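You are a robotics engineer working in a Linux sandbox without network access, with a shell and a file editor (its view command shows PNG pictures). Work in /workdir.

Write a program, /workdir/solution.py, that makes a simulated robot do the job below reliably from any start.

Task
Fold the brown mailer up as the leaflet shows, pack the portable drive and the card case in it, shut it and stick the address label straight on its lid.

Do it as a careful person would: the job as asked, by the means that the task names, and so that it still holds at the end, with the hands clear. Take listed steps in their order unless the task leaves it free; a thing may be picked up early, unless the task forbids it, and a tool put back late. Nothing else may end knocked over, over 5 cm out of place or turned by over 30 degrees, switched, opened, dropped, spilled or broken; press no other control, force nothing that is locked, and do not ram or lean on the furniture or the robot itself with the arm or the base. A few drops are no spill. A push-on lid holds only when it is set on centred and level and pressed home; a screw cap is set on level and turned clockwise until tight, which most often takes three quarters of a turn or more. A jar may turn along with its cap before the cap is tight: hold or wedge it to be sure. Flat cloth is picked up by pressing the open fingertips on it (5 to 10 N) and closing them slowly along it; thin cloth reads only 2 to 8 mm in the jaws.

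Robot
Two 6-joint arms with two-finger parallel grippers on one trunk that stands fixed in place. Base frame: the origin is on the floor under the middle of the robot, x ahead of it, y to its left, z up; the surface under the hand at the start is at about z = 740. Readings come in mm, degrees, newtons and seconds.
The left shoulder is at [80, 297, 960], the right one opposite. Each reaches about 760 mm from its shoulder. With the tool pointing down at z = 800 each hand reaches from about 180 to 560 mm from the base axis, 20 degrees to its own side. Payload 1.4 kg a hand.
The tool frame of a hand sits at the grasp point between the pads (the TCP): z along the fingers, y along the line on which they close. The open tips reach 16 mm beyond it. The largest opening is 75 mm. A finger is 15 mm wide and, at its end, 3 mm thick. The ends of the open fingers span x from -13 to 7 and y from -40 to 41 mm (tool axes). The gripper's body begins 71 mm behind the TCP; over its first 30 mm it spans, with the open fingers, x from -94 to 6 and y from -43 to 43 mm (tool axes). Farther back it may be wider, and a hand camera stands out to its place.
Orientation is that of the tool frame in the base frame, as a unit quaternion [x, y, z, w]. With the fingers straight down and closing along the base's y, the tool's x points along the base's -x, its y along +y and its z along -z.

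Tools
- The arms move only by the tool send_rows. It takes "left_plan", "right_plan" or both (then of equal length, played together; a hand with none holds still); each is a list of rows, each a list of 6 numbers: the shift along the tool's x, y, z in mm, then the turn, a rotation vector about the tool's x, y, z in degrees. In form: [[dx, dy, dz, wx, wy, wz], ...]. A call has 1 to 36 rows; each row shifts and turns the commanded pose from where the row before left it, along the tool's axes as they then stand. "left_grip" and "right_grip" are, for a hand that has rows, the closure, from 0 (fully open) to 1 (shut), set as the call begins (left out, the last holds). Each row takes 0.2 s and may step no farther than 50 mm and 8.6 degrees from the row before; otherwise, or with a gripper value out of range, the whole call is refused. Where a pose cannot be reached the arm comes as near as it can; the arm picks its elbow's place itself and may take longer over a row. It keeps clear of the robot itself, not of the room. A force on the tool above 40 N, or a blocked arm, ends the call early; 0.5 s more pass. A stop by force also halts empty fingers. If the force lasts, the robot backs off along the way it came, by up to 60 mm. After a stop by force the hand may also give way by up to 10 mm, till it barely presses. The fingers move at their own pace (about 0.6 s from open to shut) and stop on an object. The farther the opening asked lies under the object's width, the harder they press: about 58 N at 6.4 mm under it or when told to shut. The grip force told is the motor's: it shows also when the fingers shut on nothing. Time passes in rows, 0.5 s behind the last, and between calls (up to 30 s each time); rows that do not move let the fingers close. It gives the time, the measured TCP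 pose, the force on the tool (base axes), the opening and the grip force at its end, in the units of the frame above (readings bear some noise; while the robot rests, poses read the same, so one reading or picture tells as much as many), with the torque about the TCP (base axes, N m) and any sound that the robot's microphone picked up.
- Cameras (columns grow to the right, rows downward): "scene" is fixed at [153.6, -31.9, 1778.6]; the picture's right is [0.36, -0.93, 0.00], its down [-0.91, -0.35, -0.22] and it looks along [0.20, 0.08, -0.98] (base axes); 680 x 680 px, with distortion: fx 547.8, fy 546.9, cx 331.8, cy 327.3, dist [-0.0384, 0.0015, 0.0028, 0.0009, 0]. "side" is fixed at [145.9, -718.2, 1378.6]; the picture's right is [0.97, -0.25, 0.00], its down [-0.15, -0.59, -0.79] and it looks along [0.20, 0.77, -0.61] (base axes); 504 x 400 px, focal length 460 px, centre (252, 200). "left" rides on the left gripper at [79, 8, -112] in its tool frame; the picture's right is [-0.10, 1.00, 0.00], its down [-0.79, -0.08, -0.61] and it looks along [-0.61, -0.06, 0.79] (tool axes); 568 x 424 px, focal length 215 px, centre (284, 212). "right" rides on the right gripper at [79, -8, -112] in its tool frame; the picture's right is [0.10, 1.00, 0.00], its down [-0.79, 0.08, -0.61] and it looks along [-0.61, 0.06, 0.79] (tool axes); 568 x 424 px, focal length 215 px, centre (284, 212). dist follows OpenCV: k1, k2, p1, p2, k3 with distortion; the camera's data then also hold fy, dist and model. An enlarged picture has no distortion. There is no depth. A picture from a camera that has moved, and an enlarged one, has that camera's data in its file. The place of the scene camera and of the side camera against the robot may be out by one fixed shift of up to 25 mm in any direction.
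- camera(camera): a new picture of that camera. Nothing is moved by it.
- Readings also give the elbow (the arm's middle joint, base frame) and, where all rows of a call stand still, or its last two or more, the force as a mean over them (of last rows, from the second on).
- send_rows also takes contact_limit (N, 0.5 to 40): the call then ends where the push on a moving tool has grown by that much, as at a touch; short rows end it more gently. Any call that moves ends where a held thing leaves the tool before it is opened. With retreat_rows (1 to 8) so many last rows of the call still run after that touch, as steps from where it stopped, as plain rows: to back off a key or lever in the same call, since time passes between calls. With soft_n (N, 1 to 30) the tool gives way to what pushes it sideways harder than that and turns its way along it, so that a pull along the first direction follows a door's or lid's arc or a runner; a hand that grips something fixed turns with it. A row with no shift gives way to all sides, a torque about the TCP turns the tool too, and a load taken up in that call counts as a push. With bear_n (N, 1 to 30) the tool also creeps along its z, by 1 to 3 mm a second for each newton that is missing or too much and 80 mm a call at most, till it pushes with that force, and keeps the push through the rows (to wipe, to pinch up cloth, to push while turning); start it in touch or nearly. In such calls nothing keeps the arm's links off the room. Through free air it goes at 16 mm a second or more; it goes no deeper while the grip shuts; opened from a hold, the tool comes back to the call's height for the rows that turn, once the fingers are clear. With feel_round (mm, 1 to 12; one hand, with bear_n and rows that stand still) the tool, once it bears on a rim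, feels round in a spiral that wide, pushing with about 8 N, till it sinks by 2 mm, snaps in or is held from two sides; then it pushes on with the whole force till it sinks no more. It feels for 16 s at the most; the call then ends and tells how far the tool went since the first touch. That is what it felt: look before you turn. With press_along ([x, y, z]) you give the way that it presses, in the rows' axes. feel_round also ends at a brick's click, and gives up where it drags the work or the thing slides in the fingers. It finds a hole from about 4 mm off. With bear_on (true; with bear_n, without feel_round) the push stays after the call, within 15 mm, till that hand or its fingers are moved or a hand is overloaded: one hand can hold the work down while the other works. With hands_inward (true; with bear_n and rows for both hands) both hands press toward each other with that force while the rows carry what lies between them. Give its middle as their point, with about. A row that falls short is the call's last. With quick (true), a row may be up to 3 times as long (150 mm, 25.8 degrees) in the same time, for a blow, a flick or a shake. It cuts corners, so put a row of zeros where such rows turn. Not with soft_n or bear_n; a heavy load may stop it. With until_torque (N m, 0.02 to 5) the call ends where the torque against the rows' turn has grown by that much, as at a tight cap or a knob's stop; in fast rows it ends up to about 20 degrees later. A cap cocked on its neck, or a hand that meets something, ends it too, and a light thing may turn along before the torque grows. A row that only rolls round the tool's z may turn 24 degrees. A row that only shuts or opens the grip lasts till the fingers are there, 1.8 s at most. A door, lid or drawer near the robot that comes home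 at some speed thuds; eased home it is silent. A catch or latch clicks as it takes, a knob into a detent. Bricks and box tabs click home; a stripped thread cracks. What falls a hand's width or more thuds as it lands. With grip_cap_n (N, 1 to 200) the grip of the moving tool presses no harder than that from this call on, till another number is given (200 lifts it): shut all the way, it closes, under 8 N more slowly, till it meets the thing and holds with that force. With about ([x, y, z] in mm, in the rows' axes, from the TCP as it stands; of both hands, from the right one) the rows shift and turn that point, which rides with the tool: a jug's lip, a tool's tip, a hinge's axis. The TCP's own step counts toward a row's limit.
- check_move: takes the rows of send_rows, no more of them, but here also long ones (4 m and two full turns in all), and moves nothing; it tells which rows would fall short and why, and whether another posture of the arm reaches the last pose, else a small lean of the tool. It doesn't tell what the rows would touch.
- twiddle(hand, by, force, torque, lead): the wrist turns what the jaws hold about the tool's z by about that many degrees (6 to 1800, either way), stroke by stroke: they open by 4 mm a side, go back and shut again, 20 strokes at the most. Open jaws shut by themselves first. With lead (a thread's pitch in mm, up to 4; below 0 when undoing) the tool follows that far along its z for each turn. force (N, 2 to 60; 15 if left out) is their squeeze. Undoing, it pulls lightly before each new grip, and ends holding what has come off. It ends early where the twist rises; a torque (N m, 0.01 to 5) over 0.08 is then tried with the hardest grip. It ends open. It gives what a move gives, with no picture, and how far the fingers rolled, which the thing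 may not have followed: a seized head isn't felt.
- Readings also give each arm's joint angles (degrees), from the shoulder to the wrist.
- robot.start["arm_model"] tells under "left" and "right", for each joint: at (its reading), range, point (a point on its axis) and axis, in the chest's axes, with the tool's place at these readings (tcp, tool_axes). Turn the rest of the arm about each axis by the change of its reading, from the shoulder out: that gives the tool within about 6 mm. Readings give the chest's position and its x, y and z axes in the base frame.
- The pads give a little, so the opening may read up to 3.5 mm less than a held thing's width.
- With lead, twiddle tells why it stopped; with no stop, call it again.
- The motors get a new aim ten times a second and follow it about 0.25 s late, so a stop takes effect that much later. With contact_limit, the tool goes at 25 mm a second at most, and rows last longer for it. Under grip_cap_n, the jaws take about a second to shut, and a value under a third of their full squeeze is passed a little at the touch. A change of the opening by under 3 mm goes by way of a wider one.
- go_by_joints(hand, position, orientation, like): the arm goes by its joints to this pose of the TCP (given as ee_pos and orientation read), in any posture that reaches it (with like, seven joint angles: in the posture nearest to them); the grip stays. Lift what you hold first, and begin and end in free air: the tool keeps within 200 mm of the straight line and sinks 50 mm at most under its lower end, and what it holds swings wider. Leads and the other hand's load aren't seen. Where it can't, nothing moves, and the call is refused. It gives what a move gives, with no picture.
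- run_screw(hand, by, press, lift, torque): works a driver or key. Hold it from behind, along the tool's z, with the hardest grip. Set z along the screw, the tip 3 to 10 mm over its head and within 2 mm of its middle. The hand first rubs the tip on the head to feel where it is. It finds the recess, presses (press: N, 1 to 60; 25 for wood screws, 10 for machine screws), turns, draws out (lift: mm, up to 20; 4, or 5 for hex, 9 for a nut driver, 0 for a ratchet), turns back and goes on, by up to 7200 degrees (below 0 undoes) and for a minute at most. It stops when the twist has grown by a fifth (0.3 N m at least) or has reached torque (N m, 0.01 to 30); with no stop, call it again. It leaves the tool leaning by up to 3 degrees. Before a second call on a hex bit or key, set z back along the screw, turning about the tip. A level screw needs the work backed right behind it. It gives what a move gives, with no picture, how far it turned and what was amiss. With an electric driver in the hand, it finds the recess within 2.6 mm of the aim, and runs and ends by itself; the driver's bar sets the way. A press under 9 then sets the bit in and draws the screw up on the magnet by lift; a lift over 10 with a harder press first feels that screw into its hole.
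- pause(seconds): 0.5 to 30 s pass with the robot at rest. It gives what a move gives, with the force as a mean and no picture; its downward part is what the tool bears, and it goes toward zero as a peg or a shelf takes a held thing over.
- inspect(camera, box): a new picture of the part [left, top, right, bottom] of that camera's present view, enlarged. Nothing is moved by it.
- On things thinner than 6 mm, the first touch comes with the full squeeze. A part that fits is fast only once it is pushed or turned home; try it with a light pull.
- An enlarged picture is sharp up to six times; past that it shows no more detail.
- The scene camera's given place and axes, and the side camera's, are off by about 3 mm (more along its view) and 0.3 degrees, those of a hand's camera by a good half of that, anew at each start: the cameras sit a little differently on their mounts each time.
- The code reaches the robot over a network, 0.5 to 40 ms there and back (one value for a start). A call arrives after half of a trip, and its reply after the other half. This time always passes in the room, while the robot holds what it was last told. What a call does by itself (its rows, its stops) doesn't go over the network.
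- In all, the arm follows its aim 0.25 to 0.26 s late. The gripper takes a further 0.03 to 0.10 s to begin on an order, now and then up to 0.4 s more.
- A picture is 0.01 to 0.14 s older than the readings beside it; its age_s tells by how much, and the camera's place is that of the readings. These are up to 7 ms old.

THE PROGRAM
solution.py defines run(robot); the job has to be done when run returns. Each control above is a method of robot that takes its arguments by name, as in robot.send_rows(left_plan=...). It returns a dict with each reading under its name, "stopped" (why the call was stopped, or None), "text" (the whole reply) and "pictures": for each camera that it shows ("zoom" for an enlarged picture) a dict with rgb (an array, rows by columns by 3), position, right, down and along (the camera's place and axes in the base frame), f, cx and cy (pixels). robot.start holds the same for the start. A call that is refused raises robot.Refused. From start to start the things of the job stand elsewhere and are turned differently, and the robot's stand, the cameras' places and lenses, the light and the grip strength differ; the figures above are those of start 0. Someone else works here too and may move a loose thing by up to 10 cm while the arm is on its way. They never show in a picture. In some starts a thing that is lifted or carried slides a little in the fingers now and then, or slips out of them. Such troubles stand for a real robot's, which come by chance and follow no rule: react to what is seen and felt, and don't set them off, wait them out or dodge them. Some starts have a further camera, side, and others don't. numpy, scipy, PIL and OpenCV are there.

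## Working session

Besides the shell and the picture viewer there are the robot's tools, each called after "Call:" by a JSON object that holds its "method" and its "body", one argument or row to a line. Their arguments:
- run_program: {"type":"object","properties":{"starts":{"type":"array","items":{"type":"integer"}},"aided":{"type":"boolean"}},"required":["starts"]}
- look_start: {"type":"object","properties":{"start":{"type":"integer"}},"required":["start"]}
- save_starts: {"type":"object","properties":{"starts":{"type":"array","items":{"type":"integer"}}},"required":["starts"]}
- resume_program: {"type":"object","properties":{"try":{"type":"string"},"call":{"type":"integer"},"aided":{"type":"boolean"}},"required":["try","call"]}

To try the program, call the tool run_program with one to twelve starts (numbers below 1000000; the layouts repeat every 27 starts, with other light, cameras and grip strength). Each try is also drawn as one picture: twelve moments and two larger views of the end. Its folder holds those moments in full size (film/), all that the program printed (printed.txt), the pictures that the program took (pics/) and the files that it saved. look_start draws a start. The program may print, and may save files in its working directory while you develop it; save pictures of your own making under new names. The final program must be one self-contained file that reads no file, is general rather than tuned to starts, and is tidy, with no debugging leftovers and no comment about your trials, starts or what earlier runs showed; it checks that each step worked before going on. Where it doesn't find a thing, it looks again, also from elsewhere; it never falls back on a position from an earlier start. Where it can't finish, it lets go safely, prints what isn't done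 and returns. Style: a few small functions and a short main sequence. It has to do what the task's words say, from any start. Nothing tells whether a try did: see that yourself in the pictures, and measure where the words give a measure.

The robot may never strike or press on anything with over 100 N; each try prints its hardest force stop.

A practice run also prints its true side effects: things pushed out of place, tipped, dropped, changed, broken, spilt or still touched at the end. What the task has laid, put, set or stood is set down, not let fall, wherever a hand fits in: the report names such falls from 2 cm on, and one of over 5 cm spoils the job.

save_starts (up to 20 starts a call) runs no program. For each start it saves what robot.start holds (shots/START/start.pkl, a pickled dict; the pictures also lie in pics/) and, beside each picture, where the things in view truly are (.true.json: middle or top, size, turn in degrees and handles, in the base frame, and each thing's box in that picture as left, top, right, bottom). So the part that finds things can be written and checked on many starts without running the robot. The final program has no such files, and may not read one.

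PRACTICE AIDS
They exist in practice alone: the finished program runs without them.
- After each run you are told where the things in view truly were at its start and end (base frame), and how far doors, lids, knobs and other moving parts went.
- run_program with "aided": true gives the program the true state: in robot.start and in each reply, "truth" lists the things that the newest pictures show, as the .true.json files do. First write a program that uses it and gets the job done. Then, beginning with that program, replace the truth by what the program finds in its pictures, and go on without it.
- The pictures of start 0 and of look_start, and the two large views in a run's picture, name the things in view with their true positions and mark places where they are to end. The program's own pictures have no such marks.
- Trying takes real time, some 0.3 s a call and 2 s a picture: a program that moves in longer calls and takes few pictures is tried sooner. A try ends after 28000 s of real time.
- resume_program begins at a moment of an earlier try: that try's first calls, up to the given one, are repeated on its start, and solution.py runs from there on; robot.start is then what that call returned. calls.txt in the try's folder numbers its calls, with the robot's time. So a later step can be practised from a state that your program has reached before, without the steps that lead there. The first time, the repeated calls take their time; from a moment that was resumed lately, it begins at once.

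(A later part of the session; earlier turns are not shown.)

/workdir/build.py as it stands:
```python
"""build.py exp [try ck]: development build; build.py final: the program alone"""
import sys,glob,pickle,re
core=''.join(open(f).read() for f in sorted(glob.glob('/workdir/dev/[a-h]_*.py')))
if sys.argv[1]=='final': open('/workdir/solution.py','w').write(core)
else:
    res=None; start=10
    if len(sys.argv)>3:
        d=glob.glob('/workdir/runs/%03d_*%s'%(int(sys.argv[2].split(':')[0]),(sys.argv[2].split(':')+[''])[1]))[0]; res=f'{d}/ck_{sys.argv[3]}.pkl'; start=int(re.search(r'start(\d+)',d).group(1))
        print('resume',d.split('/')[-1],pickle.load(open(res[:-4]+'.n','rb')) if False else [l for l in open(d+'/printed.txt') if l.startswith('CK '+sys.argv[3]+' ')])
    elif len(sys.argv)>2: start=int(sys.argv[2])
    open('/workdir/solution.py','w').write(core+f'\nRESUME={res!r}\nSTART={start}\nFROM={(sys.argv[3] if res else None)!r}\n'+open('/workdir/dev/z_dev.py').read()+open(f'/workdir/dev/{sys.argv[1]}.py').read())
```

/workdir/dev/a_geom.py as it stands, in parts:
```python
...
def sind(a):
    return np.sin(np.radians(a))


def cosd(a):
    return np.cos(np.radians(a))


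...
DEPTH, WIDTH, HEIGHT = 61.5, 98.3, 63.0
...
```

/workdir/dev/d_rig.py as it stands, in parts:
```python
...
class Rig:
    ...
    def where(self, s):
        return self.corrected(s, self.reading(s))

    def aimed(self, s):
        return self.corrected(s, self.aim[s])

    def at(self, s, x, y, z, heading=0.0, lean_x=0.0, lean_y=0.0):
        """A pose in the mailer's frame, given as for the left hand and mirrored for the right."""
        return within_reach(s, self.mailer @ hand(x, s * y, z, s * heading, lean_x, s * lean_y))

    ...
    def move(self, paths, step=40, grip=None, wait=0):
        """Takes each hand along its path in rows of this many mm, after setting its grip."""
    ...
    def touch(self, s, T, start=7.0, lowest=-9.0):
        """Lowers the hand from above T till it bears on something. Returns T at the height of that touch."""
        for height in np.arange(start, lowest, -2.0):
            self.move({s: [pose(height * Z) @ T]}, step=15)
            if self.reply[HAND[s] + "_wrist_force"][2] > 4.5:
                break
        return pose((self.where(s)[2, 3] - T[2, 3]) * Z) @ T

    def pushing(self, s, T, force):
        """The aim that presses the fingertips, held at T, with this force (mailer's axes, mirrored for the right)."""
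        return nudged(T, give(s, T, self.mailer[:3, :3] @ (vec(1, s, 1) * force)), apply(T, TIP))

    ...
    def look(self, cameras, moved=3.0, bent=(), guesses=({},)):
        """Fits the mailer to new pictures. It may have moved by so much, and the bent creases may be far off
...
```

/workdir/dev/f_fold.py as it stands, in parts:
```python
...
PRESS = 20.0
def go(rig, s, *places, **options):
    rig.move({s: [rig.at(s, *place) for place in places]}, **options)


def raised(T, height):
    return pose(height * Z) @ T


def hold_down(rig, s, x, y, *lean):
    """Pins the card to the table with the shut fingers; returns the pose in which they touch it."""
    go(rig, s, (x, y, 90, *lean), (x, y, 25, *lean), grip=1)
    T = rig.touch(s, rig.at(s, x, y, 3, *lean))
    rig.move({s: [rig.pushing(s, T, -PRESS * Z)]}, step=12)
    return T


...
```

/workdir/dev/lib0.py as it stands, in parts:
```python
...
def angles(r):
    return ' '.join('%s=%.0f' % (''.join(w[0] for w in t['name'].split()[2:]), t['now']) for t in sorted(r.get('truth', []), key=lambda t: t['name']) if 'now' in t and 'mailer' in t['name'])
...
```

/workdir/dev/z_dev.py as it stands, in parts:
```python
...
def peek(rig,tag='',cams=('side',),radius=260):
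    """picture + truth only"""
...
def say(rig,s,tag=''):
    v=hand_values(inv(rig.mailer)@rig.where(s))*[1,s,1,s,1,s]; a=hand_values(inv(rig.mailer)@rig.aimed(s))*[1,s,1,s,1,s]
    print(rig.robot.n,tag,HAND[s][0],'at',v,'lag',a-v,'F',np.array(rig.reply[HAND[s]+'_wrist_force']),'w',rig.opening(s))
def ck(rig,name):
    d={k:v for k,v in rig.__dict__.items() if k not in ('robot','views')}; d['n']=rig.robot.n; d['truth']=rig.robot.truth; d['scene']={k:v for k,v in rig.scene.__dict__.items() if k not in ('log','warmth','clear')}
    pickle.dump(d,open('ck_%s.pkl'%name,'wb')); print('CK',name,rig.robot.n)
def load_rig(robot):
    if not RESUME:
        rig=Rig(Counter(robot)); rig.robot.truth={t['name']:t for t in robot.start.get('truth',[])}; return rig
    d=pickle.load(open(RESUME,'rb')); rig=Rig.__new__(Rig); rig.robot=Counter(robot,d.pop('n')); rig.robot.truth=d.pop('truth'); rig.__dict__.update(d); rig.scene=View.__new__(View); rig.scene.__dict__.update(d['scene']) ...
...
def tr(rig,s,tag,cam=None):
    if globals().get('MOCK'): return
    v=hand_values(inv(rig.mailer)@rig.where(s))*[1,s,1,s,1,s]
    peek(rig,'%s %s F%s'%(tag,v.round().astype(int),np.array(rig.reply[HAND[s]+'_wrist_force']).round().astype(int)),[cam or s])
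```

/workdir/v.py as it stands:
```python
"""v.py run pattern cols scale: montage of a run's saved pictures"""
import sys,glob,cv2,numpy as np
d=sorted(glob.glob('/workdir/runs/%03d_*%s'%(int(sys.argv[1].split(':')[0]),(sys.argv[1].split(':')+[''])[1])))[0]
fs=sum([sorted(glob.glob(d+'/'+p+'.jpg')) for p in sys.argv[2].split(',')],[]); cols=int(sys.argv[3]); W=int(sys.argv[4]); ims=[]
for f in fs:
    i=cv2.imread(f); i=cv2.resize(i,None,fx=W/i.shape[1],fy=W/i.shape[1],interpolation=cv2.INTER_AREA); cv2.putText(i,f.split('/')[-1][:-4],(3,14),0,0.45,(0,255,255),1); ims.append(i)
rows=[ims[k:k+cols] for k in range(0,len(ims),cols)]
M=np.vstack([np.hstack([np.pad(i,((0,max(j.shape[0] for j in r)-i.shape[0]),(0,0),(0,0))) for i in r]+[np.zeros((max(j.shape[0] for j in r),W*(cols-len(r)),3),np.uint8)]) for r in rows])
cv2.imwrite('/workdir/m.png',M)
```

Call:
{"method": "resume_program", "body": {
  "try": "032_start10",
  "call": 80,
  "aided": true
}}

```text
start 10: the program ran to its end; ended at 130 s after 32 calls; force stops 0; side effects: none; picture: runs/033_start10/film.png
truly, at the start (base frame, mm): brown mailer middle [397.0, -44.0, 741.0], turned -90.0 degrees; portable drive middle [362.0, 283.0, 749.0], turned -15.0 degrees; brown mailer inside top [401.0, -44.0, 743.0], turned -90.0 degrees; card case middle [584.0, 210.0, 748.0], turned 147.0 degrees; address label middle [527.0, -394.0, 815.0], turned -88.0 degrees; brown mailer right front ear middle [304.0, -166.0, 741.0], turned to -0.0 degrees (shut 90.0, open 0.0); brown mailer front wall middle [304.0, -44.0, 741.0], turned to 0.0 degrees (shut 90.0, open 0.0); brown mailer right outer wall middle [396.0, -174.0, 741.0], turned to 0.0 degrees (shut 90.0, open 0.0); brown mailer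 right wall top middle [396.0, -209.0, 741.0], turned to 0.0 degrees (shut 90.0, open 0.0); brown mailer right inner wall middle [395.0, -243.0, 741.0], turned to 0.0 degrees (shut 90.0, open 0.0); brown mailer right back ear middle [488.0, -167.0, 741.0], turned to 0.0 degrees (shut 90.0, open 0.0); brown mailer back wall middle [490.0, -45.0, 741.0], turned to -0.0 degrees (shut 90.0, open 0.0); brown mailer left front ear middle [306.0, 79.0, 741.0], turned to -0.0 degrees (shut 90.0, open 0.0); brown mailer left outer wall middle [397.0, 86.0, 741.0], turned to 0.0 degrees (shut 90.0, open 0.0); brown mailer left wall top middle [397.0, 121.0, 741.0], turned to 0.0 degrees (shut 90.0, open 0.0); brown mailer right lid wing middle [581.0, -156.0, 741.0], turned to 0.0 degrees (shut 90.0, open 0.0)
truly, at the end (base frame, mm): brown mailer middle [403.0, -43.0, 742.0], turned -92.0 degrees; portable drive middle [362.0, 283.0, 749.0], turned -15.0 degrees; brown mailer inside top [407.0, -43.0, 743.0], turned -92.0 degrees; card case middle [584.0, 210.0, 748.0], turned 147.0 degrees; address label middle [527.0, -394.0, 815.0], turned -88.0 degrees; brown mailer right inner wall middle [396.0, -242.0, 741.0], turned to 0.3 degrees (shut 90.0, open 0.0); brown mailer left lid wing middle [563.0, 58.0, 822.0], turned to 34.4 degrees (shut 90.0, open 0.0); brown mailer right wall top middle [397.0, -208.0, 742.0], turned to -0.3 degrees (shut 90.0, open 0.0); brown mailer right outer wall middle [398.0, -173.0, 742.0], turned to -0.0 degrees (shut 90.0, open 0.0); brown mailer left back ear middle [494.0, 76.0, 759.0], turned to 0.1 degrees (shut 90.0, open 0.0); brown mailer right back ear middle [485.0, -168.0, 758.0], turned to -0.8 degrees (shut 90.0, open 0.0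); brown mailer right front ear middle [307.0, -162.0, 742.0], turned to 1.3 degrees (shut 90.0, open 0.0); brown mailer left inner wall middle [410.0, 156.0, 743.0], turned to 0.2 degrees (shut 90.0, open 0.0); brown mailer left wall top middle [409.0, 122.0, 742.0], turned to 0.5 degrees (shut 90.0, open 0.0); brown mailer left outer wall middle [408.0, 87.0, 742.0], turned to 0.6 degrees (shut 90.0, open 0.0); brown mailer right lid wing middle [563.0, -159.0, 812.0], turned to 0.2 degrees (shut 90.0, open 0.0)
truly, parts that move: brown mailer right front ear turns from 90 (shut) to 0 (open) degrees: -0 at the start, -0 to 2.9 on the way, 1.3 at the end; brown mailer front wall turns from 90 (shut) to 0 (open) degrees: 0 at the start, 0 to 0 on the way, 0 at the end; brown mailer right outer wall turns from 90 (shut) to 0 (open) degrees: 0 at the start, -0.1 to 3.2 on the way, -0 at the end; brown mailer right wall top turns from 90 (shut) to 0 (open) degrees: 0 at the start, -0.3 to 6.6 on the way, -0.3 at the end; brown mailer right inner wall turns from 90 (shut) to 0 (open) degrees: 0 at the start, 0 to 6.4 on the way, 0.3 at the end; brown mailer right back ear turns from 90 (shut) to 0 (open) degrees: 0 at the start, -1.3 to 0.3 on the way, -0.8 at the end; brown mailer back wall turns from 90 (shut) to 0 (open) degrees: -0 at the start, -0 to 88.9 on the way, 49.3 at the end; brown mailer left front ear turns from 90 (shut) to 0 (open) degrees: -0 at the start, -0 to -0 on the way, 0 at the end
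87 pin r at [ -1.3 203.4   1.8 -89.3  -0.2  29.2] lag [-7.6 10.9 -9.4 -0.1  1.6 -3.6] F [ 2.3  0.8 15.3] w 74.6
90 45 [150  76  94  -1  -5  48] F[-5  1  0]  box [405.9 -42.8  -3. ] true 408 -45 759 -3 t7 back=38/48 wL=29/35
92 70 [105  75 122   0   3  45] F[-2  2  0]  box [405.9 -42.8  -3. ] true 404 -45 766 -2 t9 back=48/64 wL=35/31 tR=2/4 iR=2/4
94 90 [ 57  74 128   0   9  42] F[3 0 1]  box [405.9 -42.8  -3. ] true 403 -48 782 -2 t15 back=64/51 wL=31/36 tR=4/7 iR=4/6
96 110 [ 13  74 121   0   9  40] F[4 1 0]  box [405.9 -42.8  -3. ] true 403 -47 777 -2 t13 back=51/49 wL=36/43 tR=7/6 iR=6/5
98 130 [-26  76  97   0   8  34] F[1 2 1]  box [405.9 -42.8  -3. ] true 403 -44 757 -2 t6 back=49/? wL=43/70 tR=6/3 iR=5/2
100 150 [-55  75  63   0   6  29] F[-2  1  0]  box [405.9 -42.8  -3. ] true 403 -43 742 -2 t0 back=49/? wL=70/?
102 165 [-68  75  32   0   1  24] F[ 2 -1 -1]  box [405.9 -42.8  -3. ] true 403 -43 742 -2 t0 back=49/? wL=70/?
104 172 [-69  75  17   0   0  25] F[0 0 0]  box [405.9 -42.8  -3. ] true 403 -43 742 -2 t0 back=49/? wL=70/?
105 down  box [405.9 -42.8  -3. ] true 403 -43 742 -2 t0 back=49/? wL=70/?
107 back [117 177 118  -2  -1  45] F[-4  0  0]  box [405.9 -42.8  -3. ] true 403 -43 742 -2 t0 back=49/? wL=70/34
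111 look[1, -1, 'scene'] q0.52 box [402.1 -42.8  -2. ] true 403 -43 742 -2 t0 back=80/? lid=9/? wL=35/34
CK back2 111
112 up  box [402.1 -42.8  -2. ] true 403 -43 742 -2 t0 back=80/? lid=9/? wL=35/34
```

```bash
cd /workdir && cat > dev/x3.py <<'E'
def run(robot):
    rig=load_rig(robot); s=1
    pin=hold_down(rig,-s,-25,70,-90,-15,25)
    def P(t,r,v,lx,ly,f=0): return rig.pushing(s,rig.at(s,DEPTH+r*cosd(t),v,r*sind(t)+4*(t<1),0,lx,ly),(-2*sind(t),-f,2*cosd(t)*(t>1)))
    rig.move({s:[raised(P(0,135,160,-10,48),50),P(0,135,155,-10,48)]},grip=1)
    rig.move({s:[P(0,135,92,-10,48,1),P(5,135,91,-10,48,2.5),P(15,135,90,-10,48,2.5),P(35,135,86,-5,48,2),P(60,135,80,0,48,1),P(80,135,76,6,45,0),P(100,135,74,10,42,0)]},step=8); tr(rig,s,'100')
    rig.move({s:[P(80,135,72,6,45),P(60,140,70,0,48),P(35,145,68,0,48)]},step=15); tr(rig,s,'relax')
    rig.move({-s:[pin,raised(pin,70)]}); ck(rig,'relax')
    go(rig,-s,(0,185,70,-90,0,35),(0,185,25,-90,0,35),grip=0)
    pin=rig.touch(-s,rig.at(-s,0,185,3,-90,0,35)); rig.move({-s:[rig.pushing(-s,pin,-PRESS*Z)]},step=12); say(rig,-s,'pin')
    for w in ((50,133,68,0,48),(70,122,68,5,45),(90,114,68,10,42),(110,108,68,10,40),(130,105,68,10,35),(150,105,68,5,30),(165,105,68,0,25),(172,105,68,0,25)):
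        rig.move({s:[P(*w)]},step=10); tr(rig,s,str(w[0]))
    peek(rig,'down',['sidez'])
    rig.move({s:[P(*w) for w in ((150,105,68,5,30),(130,108,68,8,35),(110,110,68,8,40),(90,112,68,8,42),(68,115,70,3,45),(62,115,180,3,45))]},step=15); tr(rig,s,'back')
    rig.move({-s:[pin,raised(pin,70)]})
    rig.look([s,-s,'scene'],bent=['back','lid',('wing',s)],guesses=({'back':82},)); ck(rig,'back2')
    peek(rig,'up',['sidez'])
E
python3 build.py x3 30 wing && python3 dev/mock.py
```

```text
resume 030_start10 ['CK wing 45\n']
CK relax 53
CK back2 66
mock ok: 40 s, 21 calls
```

Call:
{"method": "resume_program", "body": {
  "try": "030_start10",
  "call": 45,
  "aided": true
}}

```text
start 10: the program ran to its end; ended at 114 s after 47 calls; force stops 0; side effects: none; picture: runs/034_start10/film.png
truly, at the start (base frame, mm): brown mailer middle [397.0, -44.0, 741.0], turned -90.0 degrees; portable drive middle [362.0, 283.0, 749.0], turned -15.0 degrees; brown mailer inside top [401.0, -44.0, 743.0], turned -90.0 degrees; card case middle [584.0, 210.0, 748.0], turned 147.0 degrees; address label middle [527.0, -394.0, 815.0], turned -88.0 degrees; brown mailer right front ear middle [304.0, -166.0, 741.0], turned to -0.0 degrees (shut 90.0, open 0.0); brown mailer front wall middle [304.0, -44.0, 741.0], turned to 0.0 degrees (shut 90.0, open 0.0); brown mailer right outer wall middle [396.0, -174.0, 741.0], turned to 0.0 degrees (shut 90.0, open 0.0); brown mailer right wall top middle [396.0, -209.0, 741.0], turned to 0.0 degrees (shut 90.0, open 0.0); brown mailer right inner wall middle [395.0, -243.0, 741.0], turned to 0.0 degrees (shut 90.0, open 0.0); brown mailer right back ear middle [488.0, -167.0, 741.0], turned to 0.0 degrees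 (shut 90.0, open 0.0); brown mailer back wall middle [490.0, -45.0, 741.0], turned to -0.0 degrees (shut 90.0, open 0.0); brown mailer left front ear middle [306.0, 79.0, 741.0], turned to -0.0 degrees (shut 90.0, open 0.0); brown mailer left outer wall middle [397.0, 86.0, 741.0], turned to 0.0 degrees (shut 90.0, open 0.0); brown mailer left wall top middle [397.0, 121.0, 741.0], turned to 0.0 degrees (shut 90.0, open 0.0); brown mailer right lid wing middle [581.0, -156.0, 741.0], turned to 0.0 degrees (shut 90.0, open 0.0)
truly, at the end (base frame, mm): brown mailer middle [406.0, -45.0, 742.0], turned -93.0 degrees; portable drive middle [362.0, 283.0, 749.0], turned -15.0 degrees; brown mailer inside top [410.0, -46.0, 743.0], turned -93.0 degrees; card case middle [584.0, 210.0, 748.0], turned 147.0 degrees; address label middle [527.0, -394.0, 815.0], turned -88.0 degrees; brown mailer right inner wall middle [394.0, -244.0, 742.0], turned to 0.4 degrees (shut 90.0, open 0.0); brown mailer right wall top middle [396.0, -210.0, 742.0], turned to -0.4 degrees (shut 90.0, open 0.0); brown mailer right outer wall middle [398.0, -175.0, 742.0], turned to -0.0 degrees (shut 90.0, open 0.0); brown mailer left lid wing middle [578.0, 49.0, 810.0], turned to 42.1 degrees (shut 90.0, open 0.0); brown mailer left back ear middle [502.0, 72.0, 755.0], turned to 0.1 degrees (shut 90.0, open 0.0); brown mailer right back ear middle [488.0, -173.0, 754.0], turned to -1.4 degrees (shut 90.0, open 0.0); brown mailer right front ear middle [307.0, -162.0, 742.0], turned to 1.3 degrees (shut 90.0, open 0.0); brown mailer left inner wall middle [418.0, 153.0, 742.0], turned to -0.0 degrees (shut 90.0, open 0.0); brown mailer left wall top middle [416.0, 119.0, 742.0], turned to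 -0.0 degrees (shut 90.0, open 0.0); brown mailer left outer wall middle [413.0, 84.0, 742.0], turned to 0.0 degrees (shut 90.0, open 0.0); brown mailer right lid wing middle [572.0, -166.0, 796.0], turned to 0.2 degrees (shut 90.0, open 0.0)
truly, parts that move: brown mailer right front ear turns from 90 (shut) to 0 (open) degrees: -0 at the start, -0 to 1.9 on the way, 1.3 at the end; brown mailer front wall turns from 90 (shut) to 0 (open) degrees: 0 at the start, 0 to 0.1 on the way, 0.1 at the end; brown mailer right outer wall turns from 90 (shut) to 0 (open) degrees: 0 at the start, 0 to 2.1 on the way, -0 at the end; brown mailer right wall top turns from 90 (shut) to 0 (open) degrees: 0 at the start, -0.4 to 0 on the way, -0.4 at the end; brown mailer right inner wall turns from 90 (shut) to 0 (open) degrees: 0 at the start, 0 to 0.4 on the way, 0.4 at the end; brown mailer right back ear turns from 90 (shut) to 0 (open) degrees: 0 at the start, -1.7 to 0.1 on the way, -1.4 at the end; brown mailer back wall turns from 90 (shut) to 0 (open) degrees: -0 at the start, -0 to 78.1 on the way, 26.1 at the end; brown mailer left front ear turns from 90 (shut) to 0 (open) degrees: -0 at the start, -0 to -0 on the way, 0 at the end
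57 100 [ 32  76 130   0  11  41] F[ 2 -1  0]  box [398.1 -43.5  -0.1] true 406 -46 741 -3 t0 back=-0/26 wL=20/42
59 relax [175  65  88  -5  -6  49] F[-6  1  0]  box [398.1 -43.5  -0.1] true 406 -46 741 -3 t0 back=26/26 wL=42/42
CK relax 60
68 pin r at [ -0.9 186.9   1.5 -89.3   0.2  34.5] lag [ -7.2  15.3 -11.8  -0.2   1.1  -5.1] F [ 1.  -1.4 21.4] w 74.8
70 50 [142  66 104   0   1  49] F[-5  1 -1]  box [398.1 -43.5  -0.1] true 406 -45 742 -3 t0 back=26/26 wL=42/42
72 70 [ 97  67 116   1   7  45] F[-2  0  0]  box [398.1 -43.5  -0.1] true 406 -45 742 -3 t0 back=26/26 wL=42/42
74 90 [ 55  67 114   0  11  42] F[ 5  0 -1]  box [398.1 -43.5  -0.1] true 406 -45 742 -3 t0 back=26/26 wL=42/42
76 110 [19 69 99  0 11 40] F[ 3  0 -1]  box [398.1 -43.5  -0.1] true 406 -45 742 -3 t0 back=26/26 wL=42/?
78 130 [-11  70  79   0  11  34] F[ 3  0 -1]  box [398.1 -43.5  -0.1] true 406 -45 742 -3 t0 back=26/? wL=42/?
80 150 [-34  71  49   0   6  29] F[ 2 -1  0]  box [398.1 -43.5  -0.1] true 406 -45 742 -3 t0 back=26/? wL=42/?
82 165 [-43  71  24   0   1  25] F[ 1 -1  0]  box [398.1 -43.5  -0.1] true 406 -45 742 -3 t0 back=26/? wL=42/?
84 172 [-43  70  13   0   0  24] F[0 1 1]  box [398.1 -43.5  -0.1] true 406 -45 742 -3 t0 back=26/? wL=42/?
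85 down  box [398.1 -43.5  -0.1] true 406 -45 742 -3 t0 back=26/? wL=42/?
87 back [110 178 103   1   4  45] F[-4 -1  0]  box [398.1 -43.5  -0.1] true 406 -45 742 -3 t0 back=26/? wL=42/42
91 look[1, -1, 'scene'] q0.52 box [404.2 -46.6  -3.2] true 406 -45 742 -3 t0 back=85/? wL=45/42
CK back2 91
92 up  box [404.2 -46.6  -3.2] true 406 -45 742 -3 t0 back=85/? wL=45/42
```

```bash
cd /workdir && cat > dev/x3.py <<'E'
def run(robot):
    rig=load_rig(robot); s=1
    pin=hold_down(rig,-s,-25,70,-90,-15,25)
    def P(t,r,v,lx,ly,f=0): return rig.pushing(s,rig.at(s,DEPTH+r*cosd(t),v,r*sind(t)+4*(t<1),0,lx,ly),(-2*sind(t),-f,2*cosd(t)*(t>1)))
    def arc(*ts,step=10): rig.move({s:[P(t,125,65,min(-8+t/5,15),48) for t in ts]},step=step)
    rig.move({s:[P(15,125,170,-8,48),P(15,125,65,-8,48)]},grip=1)
    low=15
    for top,nlow in ((55,15),(55,15),(55,15),(80,25),(80,30),(80,35),(95,40),(95,45),(95,45)):
        arc(*np.linspace(low,top,4)[1:]); peek(rig,'top %d'%top)
        arc(*np.linspace(top,nlow,4)[1:]); peek(rig,'   low %d'%nlow); low=nlow
    ck(rig,'pumped')
E
python3 build.py x3 32 back1 && python3 dev/mock.py
```

```text
resume 032_start10 ['CK back1 80\n']
CK pumped 102
mock ok: 55 s, 22 calls
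```

Call:
{"method": "resume_program", "body": {
  "try": "032_start10",
  "call": 80,
  "aided": true
}}

```text
start 10: the program ran to its end; ended at 162 s after 44 calls; force stops 0; side effects: rp box is still touched; rp box left dust is still touched; picture: runs/035_start10/film.png
truly, at the start (base frame, mm): brown mailer middle [397.0, -44.0, 741.0], turned -90.0 degrees; portable drive middle [362.0, 283.0, 749.0], turned -15.0 degrees; brown mailer inside top [401.0, -44.0, 743.0], turned -90.0 degrees; card case middle [584.0, 210.0, 748.0], turned 147.0 degrees; address label middle [527.0, -394.0, 815.0], turned -88.0 degrees; brown mailer right front ear middle [304.0, -166.0, 741.0], turned to -0.0 degrees (shut 90.0, open 0.0); brown mailer front wall middle [304.0, -44.0, 741.0], turned to 0.0 degrees (shut 90.0, open 0.0); brown mailer right outer wall middle [396.0, -174.0, 741.0], turned to 0.0 degrees (shut 90.0, open 0.0); brown mailer right wall top middle [396.0, -209.0, 741.0], turned to 0.0 degrees (shut 90.0, open 0.0); brown mailer right inner wall middle [395.0, -243.0, 741.0], turned to 0.0 degrees (shut 90.0, open 0.0); brown mailer right back ear middle [488.0, -167.0, 741.0], turned to 0.0 degrees (shut 90.0, open 0.0); brown mailer back wall middle [490.0, -45.0, 741.0], turned to -0.0 degrees (shut 90.0, open 0.0); brown mailer left front ear middle [306.0, 79.0, 741.0], turned to -0.0 degrees (shut 90.0, open 0.0); brown mailer left outer wall middle [397.0, 86.0, 741.0], turned to 0.0 degrees (shut 90.0, open 0.0); brown mailer left wall top middle [397.0, 121.0, 741.0], turned to 0.0 degrees (shut 90.0, open 0.0); brown mailer right lid wing middle [581.0, -156.0, 741.0], turned to 0.0 degrees (shut 90.0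, open 0.0)
truly, at the end (base frame, mm): brown mailer middle [412.0, -46.0, 741.0], turned -96.0 degrees; portable drive middle [362.0, 283.0, 749.0], turned -15.0 degrees; brown mailer inside top [416.0, -46.0, 743.0], turned -96.0 degrees; card case middle [584.0, 210.0, 748.0], turned 147.0 degrees; address label middle [527.0, -394.0, 815.0], turned -88.0 degrees; brown mailer left lid wing middle [525.0, 51.0, 857.0], turned to 31.4 degrees (shut 90.0, open 0.0); brown mailer right outer wall middle [400.0, -175.0, 742.0], turned to 0.2 degrees (shut 90.0, open 0.0); brown mailer right front ear middle [309.0, -159.0, 742.0], turned to 0.3 degrees (shut 90.0, open 0.0); brown mailer lid middle [526.0, -57.0, 852.0], turned to 13.1 degrees (shut 90.0, open 0.0); brown mailer right wall top middle [396.0, -210.0, 742.0], turned to -0.0 degrees (shut 90.0, open 0.0); brown mailer front wall middle [320.0, -37.0, 742.0], turned to 0.1 degrees (shut 90.0, open 0.0); brown mailer left back ear middle [502.0, 68.0, 767.0], turned to 0.1 degrees (shut 90.0, open 0.0); brown mailer right back ear middle [477.0, -175.0, 767.0], turned to 0.1 degrees (shut 90.0, open 0.0); brown mailer tuck flap middle [555.0, -60.0, 935.0], turned to -1.3 degrees (shut 90.0, open 0.0); brown mailer back wall middle [490.0, -54.0, 768.0], turned to 58.1 degrees (shut 90.0, open 0.0); brown mailer right inner wall middle [393.0, -244.0, 742.0], turned to -0.0 degrees (shut 90.0, open 0.0)
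truly, parts that move: brown mailer right front ear turns from 90 (shut) to 0 (open) degrees: -0 at the start, -0 to 0.3 on the way, 0.3 at the end; brown mailer front wall turns from 90 (shut) to 0 (open) degrees: 0 at the start, 0 to 0.1 on the way, 0.1 at the end; brown mailer right outer wall turns from 90 (shut) to 0 (open) degrees: 0 at the start, 0 to 0.3 on the way, 0.2 at the end; brown mailer right wall top turns from 90 (shut) to 0 (open) degrees: 0 at the start, 0 to 0 on the way, -0 at the end; brown mailer right inner wall turns from 90 (shut) to 0 (open) degrees: 0 at the start, 0 to 0 on the way, -0 at the end; brown mailer right back ear turns from 90 (shut) to 0 (open) degrees: 0 at the start, 0 to 0.1 on the way, 0.1 at the end; brown mailer back wall turns from 90 (shut) to 0 (open) degrees: -0 at the start, -0 to 93.1 on the way, 58.1 at the end; brown mailer left front ear turns from 90 (shut) to 0 (open) degrees: -0 at the start, -0 to -0 on the way, -0 at the end
90 top 55  box [405.9 -42.8  -3. ] true 413 -47 741 -6 t0 back=38/65 wL=29/43
92    low 15  box [405.9 -42.8  -3. ] true 413 -47 741 -6 t0 back=65/33 lid=2/21 wL=43/32
94 top 55  box [405.9 -42.8  -3. ] true 413 -47 741 -6 t0 back=33/62 lid=21/9 wL=32/38
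96    low 15  box [405.9 -42.8  -3. ] true 413 -47 741 -6 t0 back=62/31 lid=9/24 wL=38/37
98 top 55  box [405.9 -42.8  -3. ] true 413 -47 741 -6 t0 back=31/62 lid=24/11 wL=37/37
100    low 15  box [405.9 -42.8  -3. ] true 413 -47 741 -6 t0 back=62/28 lid=11/28 wL=37/38
102 top 80  box [405.9 -42.8  -3. ] true 413 -47 741 -6 t0 back=28/81 lid=28/15 wL=38/31
104    low 25  box [405.9 -42.8  -3. ] true 413 -46 741 -6 t0 back=81/42 lid=15/19 wL=31/32
106 top 80  box [405.9 -42.8  -3. ] true 413 -46 741 -6 t0 back=42/81 lid=19/15 wL=32/31
108    low 30  box [405.9 -42.8  -3. ] true 413 -46 741 -6 t0 back=81/46 lid=15/17 wL=31/32
110 top 80  box [405.9 -42.8  -3. ] true 413 -46 741 -6 t0 back=46/81 lid=17/15 wL=32/31
112    low 35  box [405.9 -42.8  -3. ] true 413 -46 741 -6 t0 back=81/51 lid=15/14 wL=31/32
114 top 95  box [405.9 -42.8  -3. ] true 413 -46 741 -6 t0 back=51/92 lid=14/15 wL=32/31
116    low 40  box [405.9 -42.8  -3. ] true 413 -46 741 -6 t0 back=92/55 lid=15/13 wL=31/32
118 top 95  box [405.9 -42.8  -3. ] true 413 -46 741 -6 t0 back=55/93 lid=13/15 wL=32/31
120    low 45  box [405.9 -42.8  -3. ] true 413 -46 741 -6 t0 back=93/58 lid=15/13 wL=31/32
122 top 95  box [405.9 -42.8  -3. ] true 412 -46 741 -6 t0 back=58/93 lid=13/14 wL=32/31
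124    low 45  box [405.9 -42.8  -3. ] true 412 -46 741 -6 t0 back=93/58 lid=14/13 wL=31/31
CK pumped 124
```

```bash
cd /workdir && python3 - <<'E'
import cv2,numpy as np
ims=[cv2.resize(cv2.imread('runs/035_start10/r%03d_side.jpg'%n)[60:300,150:450],None,fx=1.7,fy=1.7) for n in (90,92,100,102,104,124)]
cv2.imwrite('m.png',np.vstack([np.hstack(ims[:3]),np.hstack(ims[3:])]))
E
```

```text
(no output)
```

View /workdir/m.png

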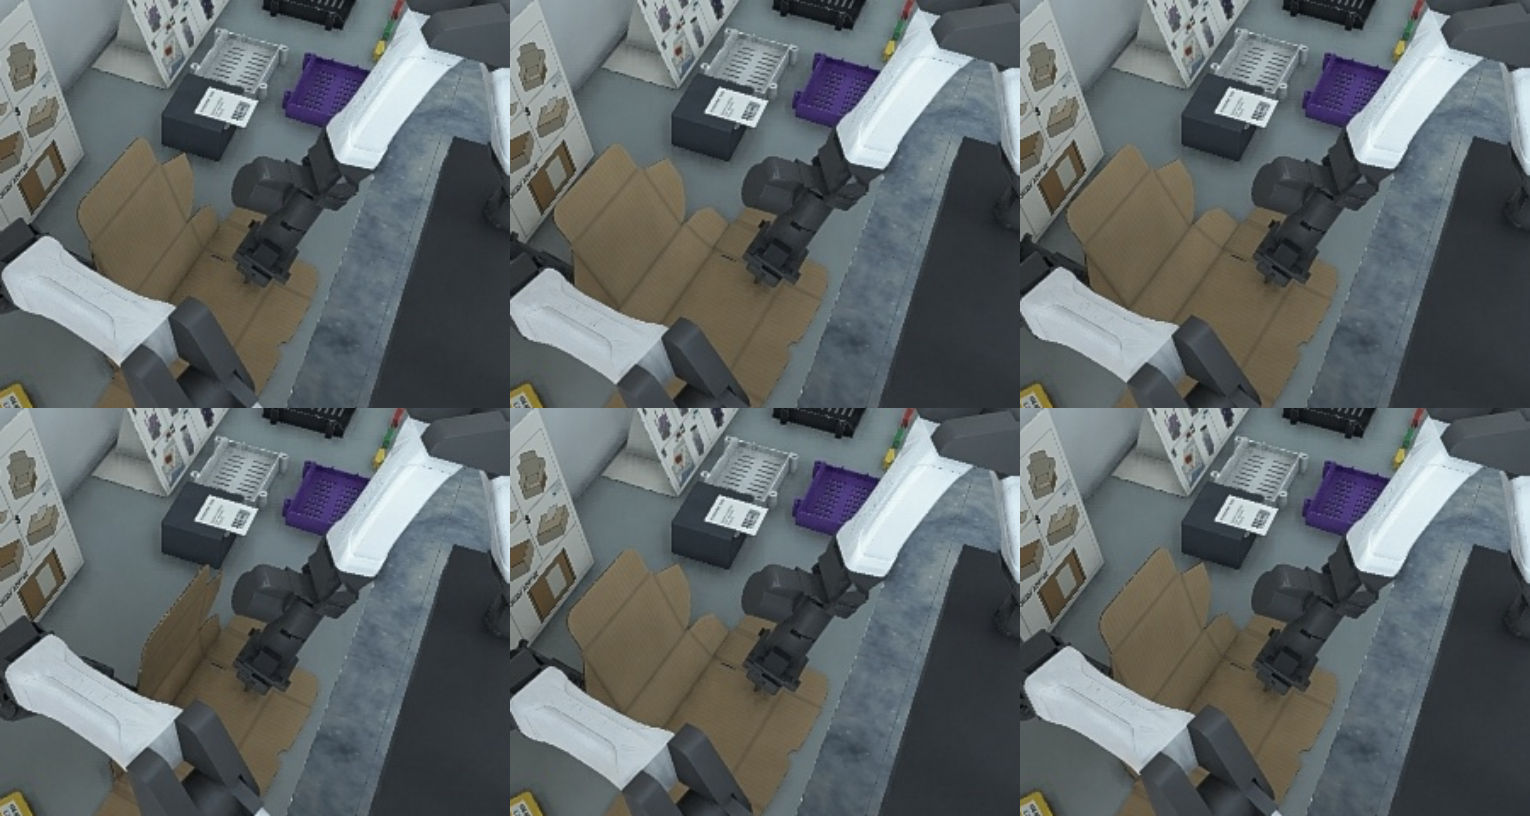

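```bash
cd /workdir && cat > dev/x3.py <<'E'
def run(robot):
    rig=load_rig(robot); s=1
    pin=hold_down(rig,-s,-25,70,-90,-15,25)
    def P(t,r,v,lx,ly,f=0): return rig.pushing(s,rig.at(s,DEPTH+r*cosd(t),v,r*sind(t)+4*(t<1),0,lx,ly),(-2*sind(t),-f,2*cosd(t)*(t>1)))
    def arc(*ts,v=68,step=10): rig.move({s:[P(t,125,v,min(-8+t/5,15),48) for t in ts]},step=step)
    rig.move({s:[P(15,125,170,-8,48)]},grip=1)
    for top in (60,60,85,85,85,85,100,100,100):
        low=max(rig.angles['back']+rig.angles['lid']*.5-25,15)
        arc(low,v=170,step=25); arc(low,step=20)
        arc(*np.linspace(low,top,4)[1:]); peek(rig,'top %d'%top)
        low=top*.55-5
        arc(*np.linspace(top,low,4)[1:]); arc(low,v=180,step=10); rig.move({s:[rig.aimed(s)]},wait=4); peek(rig,'   free')
    ck(rig,'pumped')
E
python3 build.py x3 32 back1 && python3 dev/mock.py
```

```text
resume 032_start10 ['CK back1 80\n']
CK pumped 138
mock ok: 129 s, 58 calls
```

Call:
{"method": "resume_program", "body": {
  "try": "032_start10",
  "call": 80,
  "aided": true
}}

```text
start 10: the program ran to its end; ended at 234 s after 81 calls; force stops 0; side effects: rp box is still touched; picture: runs/036_start10/film.png
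truly, at the start (base frame, mm): brown mailer middle [397.0, -44.0, 741.0], turned -90.0 degrees; portable drive middle [362.0, 283.0, 749.0], turned -15.0 degrees; brown mailer inside top [401.0, -44.0, 743.0], turned -90.0 degrees; card case middle [584.0, 210.0, 748.0], turned 147.0 degrees; address label middle [527.0, -394.0, 815.0], turned -88.0 degrees; brown mailer right front ear middle [304.0, -166.0, 741.0], turned to -0.0 degrees (shut 90.0, open 0.0); brown mailer front wall middle [304.0, -44.0, 741.0], turned to 0.0 degrees (shut 90.0, open 0.0); brown mailer right outer wall middle [396.0, -174.0, 741.0], turned to 0.0 degrees (shut 90.0, open 0.0); brown mailer right wall top middle [396.0, -209.0, 741.0], turned to 0.0 degrees (shut 90.0, open 0.0); brown mailer right inner wall middle [395.0, -243.0, 741.0], turned to 0.0 degrees (shut 90.0, open 0.0); brown mailer right back ear middle [488.0, -167.0, 741.0], turned to 0.0 degrees (shut 90.0, open 0.0); brown mailer back wall middle [490.0, -45.0, 741.0], turned to -0.0 degrees (shut 90.0, open 0.0); brown mailer left front ear middle [306.0, 79.0, 741.0], turned to -0.0 degrees (shut 90.0, open 0.0); brown mailer left outer wall middle [397.0, 86.0, 741.0], turned to 0.0 degrees (shut 90.0, open 0.0); brown mailer left wall top middle [397.0, 121.0, 741.0], turned to 0.0 degrees (shut 90.0, open 0.0); brown mailer right lid wing middle [581.0, -156.0, 741.0], turned to 0.0 degrees (shut 90.0, open 0.0)
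truly, at the end (base frame, mm): brown mailer middle [412.0, -44.0, 741.0], turned -94.0 degrees; portable drive middle [362.0, 283.0, 749.0], turned -15.0 degrees; brown mailer inside top [416.0, -44.0, 743.0], turned -94.0 degrees; card case middle [584.0, 210.0, 748.0], turned 147.0 degrees; address label middle [527.0, -394.0, 815.0], turned -88.0 degrees; brown mailer right outer wall middle [402.0, -174.0, 742.0], turned to 0.0 degrees (shut 90.0, open 0.0); brown mailer right front ear middle [311.0, -159.0, 742.0], turned to 0.1 degrees (shut 90.0, open 0.0); brown mailer left lid wing middle [550.0, 52.0, 845.0], turned to 33.0 degrees (shut 90.0, open 0.0); brown mailer right wall top middle [399.0, -208.0, 742.0], turned to -0.0 degrees (shut 90.0, open 0.0); brown mailer front wall middle [319.0, -37.0, 742.0], turned to 0.1 degrees (shut 90.0, open 0.0); brown mailer left back ear middle [502.0, 72.0, 765.0], turned to 0.1 degrees (shut 90.0, open 0.0); brown mailer right back ear middle [483.0, -172.0, 765.0], turned to 0.1 degrees (shut 90.0, open 0.0); brown mailer right inner wall middle [396.0, -243.0, 742.0], turned to -0.0 degrees (shut 90.0, open 0.0); brown mailer back wall middle [493.0, -50.0, 766.0], turned to 50.1 degrees (shut 90.0, open 0.0); brown mailer left inner wall middle [427.0, 155.0, 742.0], turned to 0.0 degrees (shut 90.0, open 0.0); brown mailer left wall top middle [424.0, 120.0, 742.0], turned to 0.3 degrees (shut 90.0, open 0.0)
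truly, parts that move: brown mailer right front ear turns from 90 (shut) to 0 (open) degrees: -0 at the start, -0 to 0.1 on the way, 0.1 at the end; brown mailer front wall turns from 90 (shut) to 0 (open) degrees: 0 at the start, 0 to 0.1 on the way, 0.1 at the end; brown mailer right outer wall turns from 90 (shut) to 0 (open) degrees: 0 at the start, 0 to 0.1 on the way, 0 at the end; brown mailer right wall top turns from 90 (shut) to 0 (open) degrees: 0 at the start, 0 to 0 on the way, -0 at the end; brown mailer right inner wall turns from 90 (shut) to 0 (open) degrees: 0 at the start, 0 to 0 on the way, -0 at the end; brown mailer right back ear turns from 90 (shut) to 0 (open) degrees: 0 at the start, 0 to 0.1 on the way, 0.1 at the end; brown mailer back wall turns from 90 (shut) to 0 (open) degrees: -0 at the start, -0 to 102.5 on the way, 50.1 at the end; brown mailer left front ear turns from 90 (shut) to 0 (open) degrees: -0 at the start, -0 to -0 on the way, -0 at the end
93 top 60  box [405.9 -42.8  -3. ] true 412 -45 741 -5 t0 back=38/69 wL=29/35
97    free  box [405.9 -42.8  -3. ] true 412 -45 741 -5 t0 back=69/36 wL=35/31
101 top 60  box [405.9 -42.8  -3. ] true 413 -46 741 -6 t0 back=36/69 wL=31/35
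105    free  box [405.9 -42.8  -3. ] true 413 -46 741 -6 t0 back=69/36 wL=35/32
109 top 85  box [405.9 -42.8  -3. ] true 414 -46 741 -6 t0 back=36/91 lid=3/4 wL=32/32
113    free  box [405.9 -42.8  -3. ] true 414 -46 741 -6 t0 back=91/40 lid=4/? wL=32/32
117 top 85  box [405.9 -42.8  -3. ] true 414 -46 741 -6 t0 back=40/92 lid=4/4 wL=32/32
121    free  box [405.9 -42.8  -3. ] true 414 -46 741 -6 t0 back=92/41 lid=4/? wL=32/32
125 top 85  box [405.9 -42.8  -3. ] true 414 -46 741 -7 t0 back=41/91 lid=4/4 wL=32/32
129    free  box [405.9 -42.8  -3. ] true 414 -46 741 -7 t0 back=91/43 lid=4/? wL=32/32
133 top 85  box [405.9 -42.8  -3. ] true 415 -46 741 -7 t0 back=43/92 lid=4/4 wL=32/32
137    free  box [405.9 -42.8  -3. ] true 415 -46 741 -7 t0 back=92/44 lid=4/? wL=32/32
141 top 100  box [405.9 -42.8  -3. ] true 412 -45 741 -5 t0 back=44/102 lid=4/2 flap=0/-3 wL=32/32
145    free  box [405.9 -42.8  -3. ] true 412 -44 741 -5 t0 back=102/47 flap=-3/? wL=32/32
149 top 100  box [405.9 -42.8  -3. ] true 412 -44 741 -5 t0 back=47/102 flap=-3/-3 wL=32/33
153    free  box [405.9 -42.8  -3. ] true 412 -44 741 -5 t0 back=102/49 wL=33/33
157 top 100  box [405.9 -42.8  -3. ] true 412 -44 741 -4 t0 back=49/102 wL=33/33
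161    free  box [405.9 -42.8  -3. ] true 412 -44 741 -4 t0 back=102/50 wL=33/33
CK pumped 161
```

```bash
cd /workdir && cat > dev/x3.py <<'E'
def run(robot):
    rig=load_rig(robot); s=1
    rig.move({-s:[raised(rig.where(-s),70)]}); rig.look([s,-s,'scene'])
    def P(t,r,v,lx,ly,f=0): return rig.at(s,DEPTH+r*cosd(t),v,r*sind(t)+4*(t<1),0,lx,ly)
    go(rig,-s,(0,185,70,-90,0,35),(0,185,25,-90,0,35),grip=0)
    pin=rig.touch(-s,rig.at(-s,0,185,3,-90,0,35)); rig.move({-s:[rig.pushing(-s,pin,-PRESS*Z)]},step=12); say(rig,-s,'pin')
    rig.move({s:[P(30,150,170,0,48),P(30,150,65,0,48)]})
    for w in ((50,133,65,0,48),(70,120,65,5,45),(90,110,65,10,42),(110,104,65,10,40),(130,100,65,10,35),(150,100,65,5,30),(165,100,65,0,25),(172,100,65,0,25)):
        rig.move({s:[P(*w)]},step=10); tr(rig,s,str(w[0]),'side')
    peek(rig,'down',['sidez'])
    rig.move({s:[P(*w) for w in ((150,100,68,5,30),(130,104,68,8,35),(110,108,68,8,40),(90,112,68,8,42),(62,115,70,3,45),(58,115,180,3,45))]},step=15); tr(rig,s,'back','side')
    rig.move({-s:[pin,raised(pin,70)]})
    rig.look([s,-s,'scene'],bent=['back','lid',('wing',s)]); ck(rig,'back2')
    peek(rig,'up',['sidez'])
E
python3 build.py x3 36 pumped && python3 dev/mock.py
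```

```text
resume 036_start10 ['CK pumped 161\n']
CK back2 176
mock ok: 23 s, 15 calls
```

Call:
{"method": "resume_program", "body": {
  "try": "036_start10",
  "call": 161,
  "aided": true
}}

```text
start 10: the program ran to its end; ended at 262 s after 36 calls; force stops 0; side effects: none; picture: runs/037_start10/film.png
truly, at the start (base frame, mm): brown mailer middle [397.0, -44.0, 741.0], turned -90.0 degrees; portable drive middle [362.0, 283.0, 749.0], turned -15.0 degrees; brown mailer inside top [401.0, -44.0, 743.0], turned -90.0 degrees; card case middle [584.0, 210.0, 748.0], turned 147.0 degrees; address label middle [527.0, -394.0, 815.0], turned -88.0 degrees; brown mailer right front ear middle [304.0, -166.0, 741.0], turned to -0.0 degrees (shut 90.0, open 0.0); brown mailer front wall middle [304.0, -44.0, 741.0], turned to 0.0 degrees (shut 90.0, open 0.0); brown mailer right outer wall middle [396.0, -174.0, 741.0], turned to 0.0 degrees (shut 90.0, open 0.0); brown mailer right wall top middle [396.0, -209.0, 741.0], turned to 0.0 degrees (shut 90.0, open 0.0); brown mailer right inner wall middle [395.0, -243.0, 741.0], turned to 0.0 degrees (shut 90.0, open 0.0); brown mailer right back ear middle [488.0, -167.0, 741.0], turned to 0.0 degrees (shut 90.0, open 0.0); brown mailer back wall middle [490.0, -45.0, 741.0], turned to -0.0 degrees (shut 90.0, open 0.0); brown mailer left front ear middle [306.0, 79.0, 741.0], turned to -0.0 degrees (shut 90.0, open 0.0); brown mailer left outer wall middle [397.0, 86.0, 741.0], turned to 0.0 degrees (shut 90.0, open 0.0); brown mailer left wall top middle [397.0, 121.0, 741.0], turned to 0.0 degrees (shut 90.0, open 0.0); brown mailer right lid wing middle [581.0, -156.0, 741.0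], turned to 0.0 degrees (shut 90.0, open 0.0)
truly, at the end (base frame, mm): brown mailer middle [410.0, -45.0, 742.0], turned -95.0 degrees; portable drive middle [362.0, 283.0, 749.0], turned -15.0 degrees; brown mailer inside top [414.0, -46.0, 743.0], turned -95.0 degrees; card case middle [584.0, 210.0, 748.0], turned 147.0 degrees; address label middle [527.0, -394.0, 815.0], turned -88.0 degrees; brown mailer right inner wall middle [394.0, -244.0, 741.0], turned to 0.5 degrees (shut 90.0, open 0.0); brown mailer right wall top middle [396.0, -210.0, 742.0], turned to -0.5 degrees (shut 90.0, open 0.0); brown mailer right lid wing middle [457.0, -160.0, 863.0], turned to 0.1 degrees (shut 90.0, open 0.0); brown mailer right outer wall middle [399.0, -175.0, 742.0], turned to 0.0 degrees (shut 90.0, open 0.0); brown mailer left lid wing middle [466.0, 59.0, 860.0], turned to 24.6 degrees (shut 90.0, open 0.0); brown mailer left back ear middle [489.0, 71.0, 771.0], turned to -6.5 degrees (shut 90.0, open 0.0); brown mailer right back ear middle [469.0, -173.0, 771.0], turned to -6.5 degrees (shut 90.0, open 0.0); brown mailer right front ear middle [308.0, -160.0, 742.0], turned to 1.3 degrees (shut 90.0, open 0.0); brown mailer left inner wall middle [425.0, 153.0, 742.0], turned to 0.0 degrees (shut 90.0, open 0.0); brown mailer left wall top middle [423.0, 119.0, 742.0], turned to 0.3 degrees (shut 90.0, open 0.0); brown mailer left outer wall middle [420.0, 84.0, 742.0], turned to 0.0 degrees (shut 90.0, open 0.0)
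truly, parts that move: brown mailer right front ear turns from 90 (shut) to 0 (open) degrees: -0 at the start, -0 to 1.4 on the way, 1.3 at the end; brown mailer front wall turns from 90 (shut) to 0 (open) degrees: 0 at the start, 0 to 0.1 on the way, 0.1 at the end; brown mailer right outer wall turns from 90 (shut) to 0 (open) degrees: 0 at the start, 0 to 1.5 on the way, 0 at the end; brown mailer right wall top turns from 90 (shut) to 0 (open) degrees: 0 at the start, -0.5 to 0 on the way, -0.5 at the end; brown mailer right inner wall turns from 90 (shut) to 0 (open) degrees: 0 at the start, 0 to 0.6 on the way, 0.5 at the end; brown mailer right back ear turns from 90 (shut) to 0 (open) degrees: 0 at the start, -18.5 to 0.1 on the way, -6.5 at the end; brown mailer back wall turns from 90 (shut) to 0 (open) degrees: -0 at the start, -0 to 145.9 on the way, 145.9 at the end; brown mailer left front ear turns from 90 (shut) to 0 (open) degrees: -0 at the start, -0 to -0 on the way, -0 at the end
165 look[1, -1, 'scene'] q0.87 box [409.6 -45.6  -4.5] true 409 -46 741 -5 t0 back=49/50 wL=33/33
172 pin r at [ -1.2 189.3   1.7 -89.6   0.1  34.4] lag [ -8.   13.6 -11.8   0.4   1.2  -5.1] F [ 1.1  0.9 18.7] w 74.8
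175 50 [150  67 101  -5  -9  47] F[-3  2 -1]  box [409.6 -45.6  -4.5] true 410 -46 743 -5 t1 back=49/62 wL=33/35
177 70 [106  66 113  -2   0  45] F[-2  1 -1]  box [409.6 -45.6  -4.5] true 410 -46 745 -5 t2 back=62/74 wL=35/34
179 90 [ 66  65 109   0   9  42] F[ 6 -2 -1]  box [409.6 -45.6  -4.5] true 410 -46 742 -5 t0 back=74/91 wL=34/33
181 110 [ 32  64 101  -1   9  41] F[1 0 2]  box [409.6 -45.6  -4.5] true 410 -46 742 -5 t0 back=91/106 lid=3/3 wL=33/33
183 130 [ 0 63 78  0 10 36] F[4 0 1]  box [409.6 -45.6  -4.5] true 409 -46 742 -5 t0 back=106/129 lid=3/3 wL=33/33
185 150 [-17  63  55   0   4  32] F[4 2 4]  box [409.6 -45.6  -4.5] true 409 -46 742 -5 t0 back=129/139 lid=3/22 beL=0/-4 wL=33/33 beR=0/-4
187 165 [-23  62  34   0  -2  27] F[ 4  4 10]  box [409.6 -45.6  -4.5] true 409 -46 741 -5 t0 back=139/142 lid=22/49 beL=-4/-11 wL=33/19 beR=-4/-11
189 172 [-26  62  28   0  -2  27] F[ 3 10 23]  box [409.6 -45.6  -4.5] true 409 -46 741 -5 t0 back=142/146 lid=49/48 beL=-11/-18 wL=19/11 beR=-11/-18
190 down  box [409.6 -45.6  -4.5] true 409 -46 741 -5 t0 back=146/146 lid=48/48 beL=-18/-18 wL=11/11 beR=-18/-18
192 back [123 181  97  -3  -3  45] F[-3  0  0]  box [409.6 -45.6  -4.5] true 409 -46 742 -5 t0 back=146/? lid=48/? beL=-18/-6 wL=11/25 beR=-18/-6
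196 look[1, -1, 'scene'] q0.45 box [409.6 -45.6  -4.5] true 410 -45 742 -5 t0 back=146/? lid=48/? beL=-6/-6 wL=25/25 beR=-6/-6
CK back2 196
197 up  box [409.6 -45.6  -4.5] true 410 -45 742 -5 t0 back=146/? lid=48/? beL=-6/-6 wL=25/25 beR=-6/-6
```

```bash
cd /workdir && python3 v.py 37 'r190*,r197*,r196_*' 3 520
```

```text
(no output)
```

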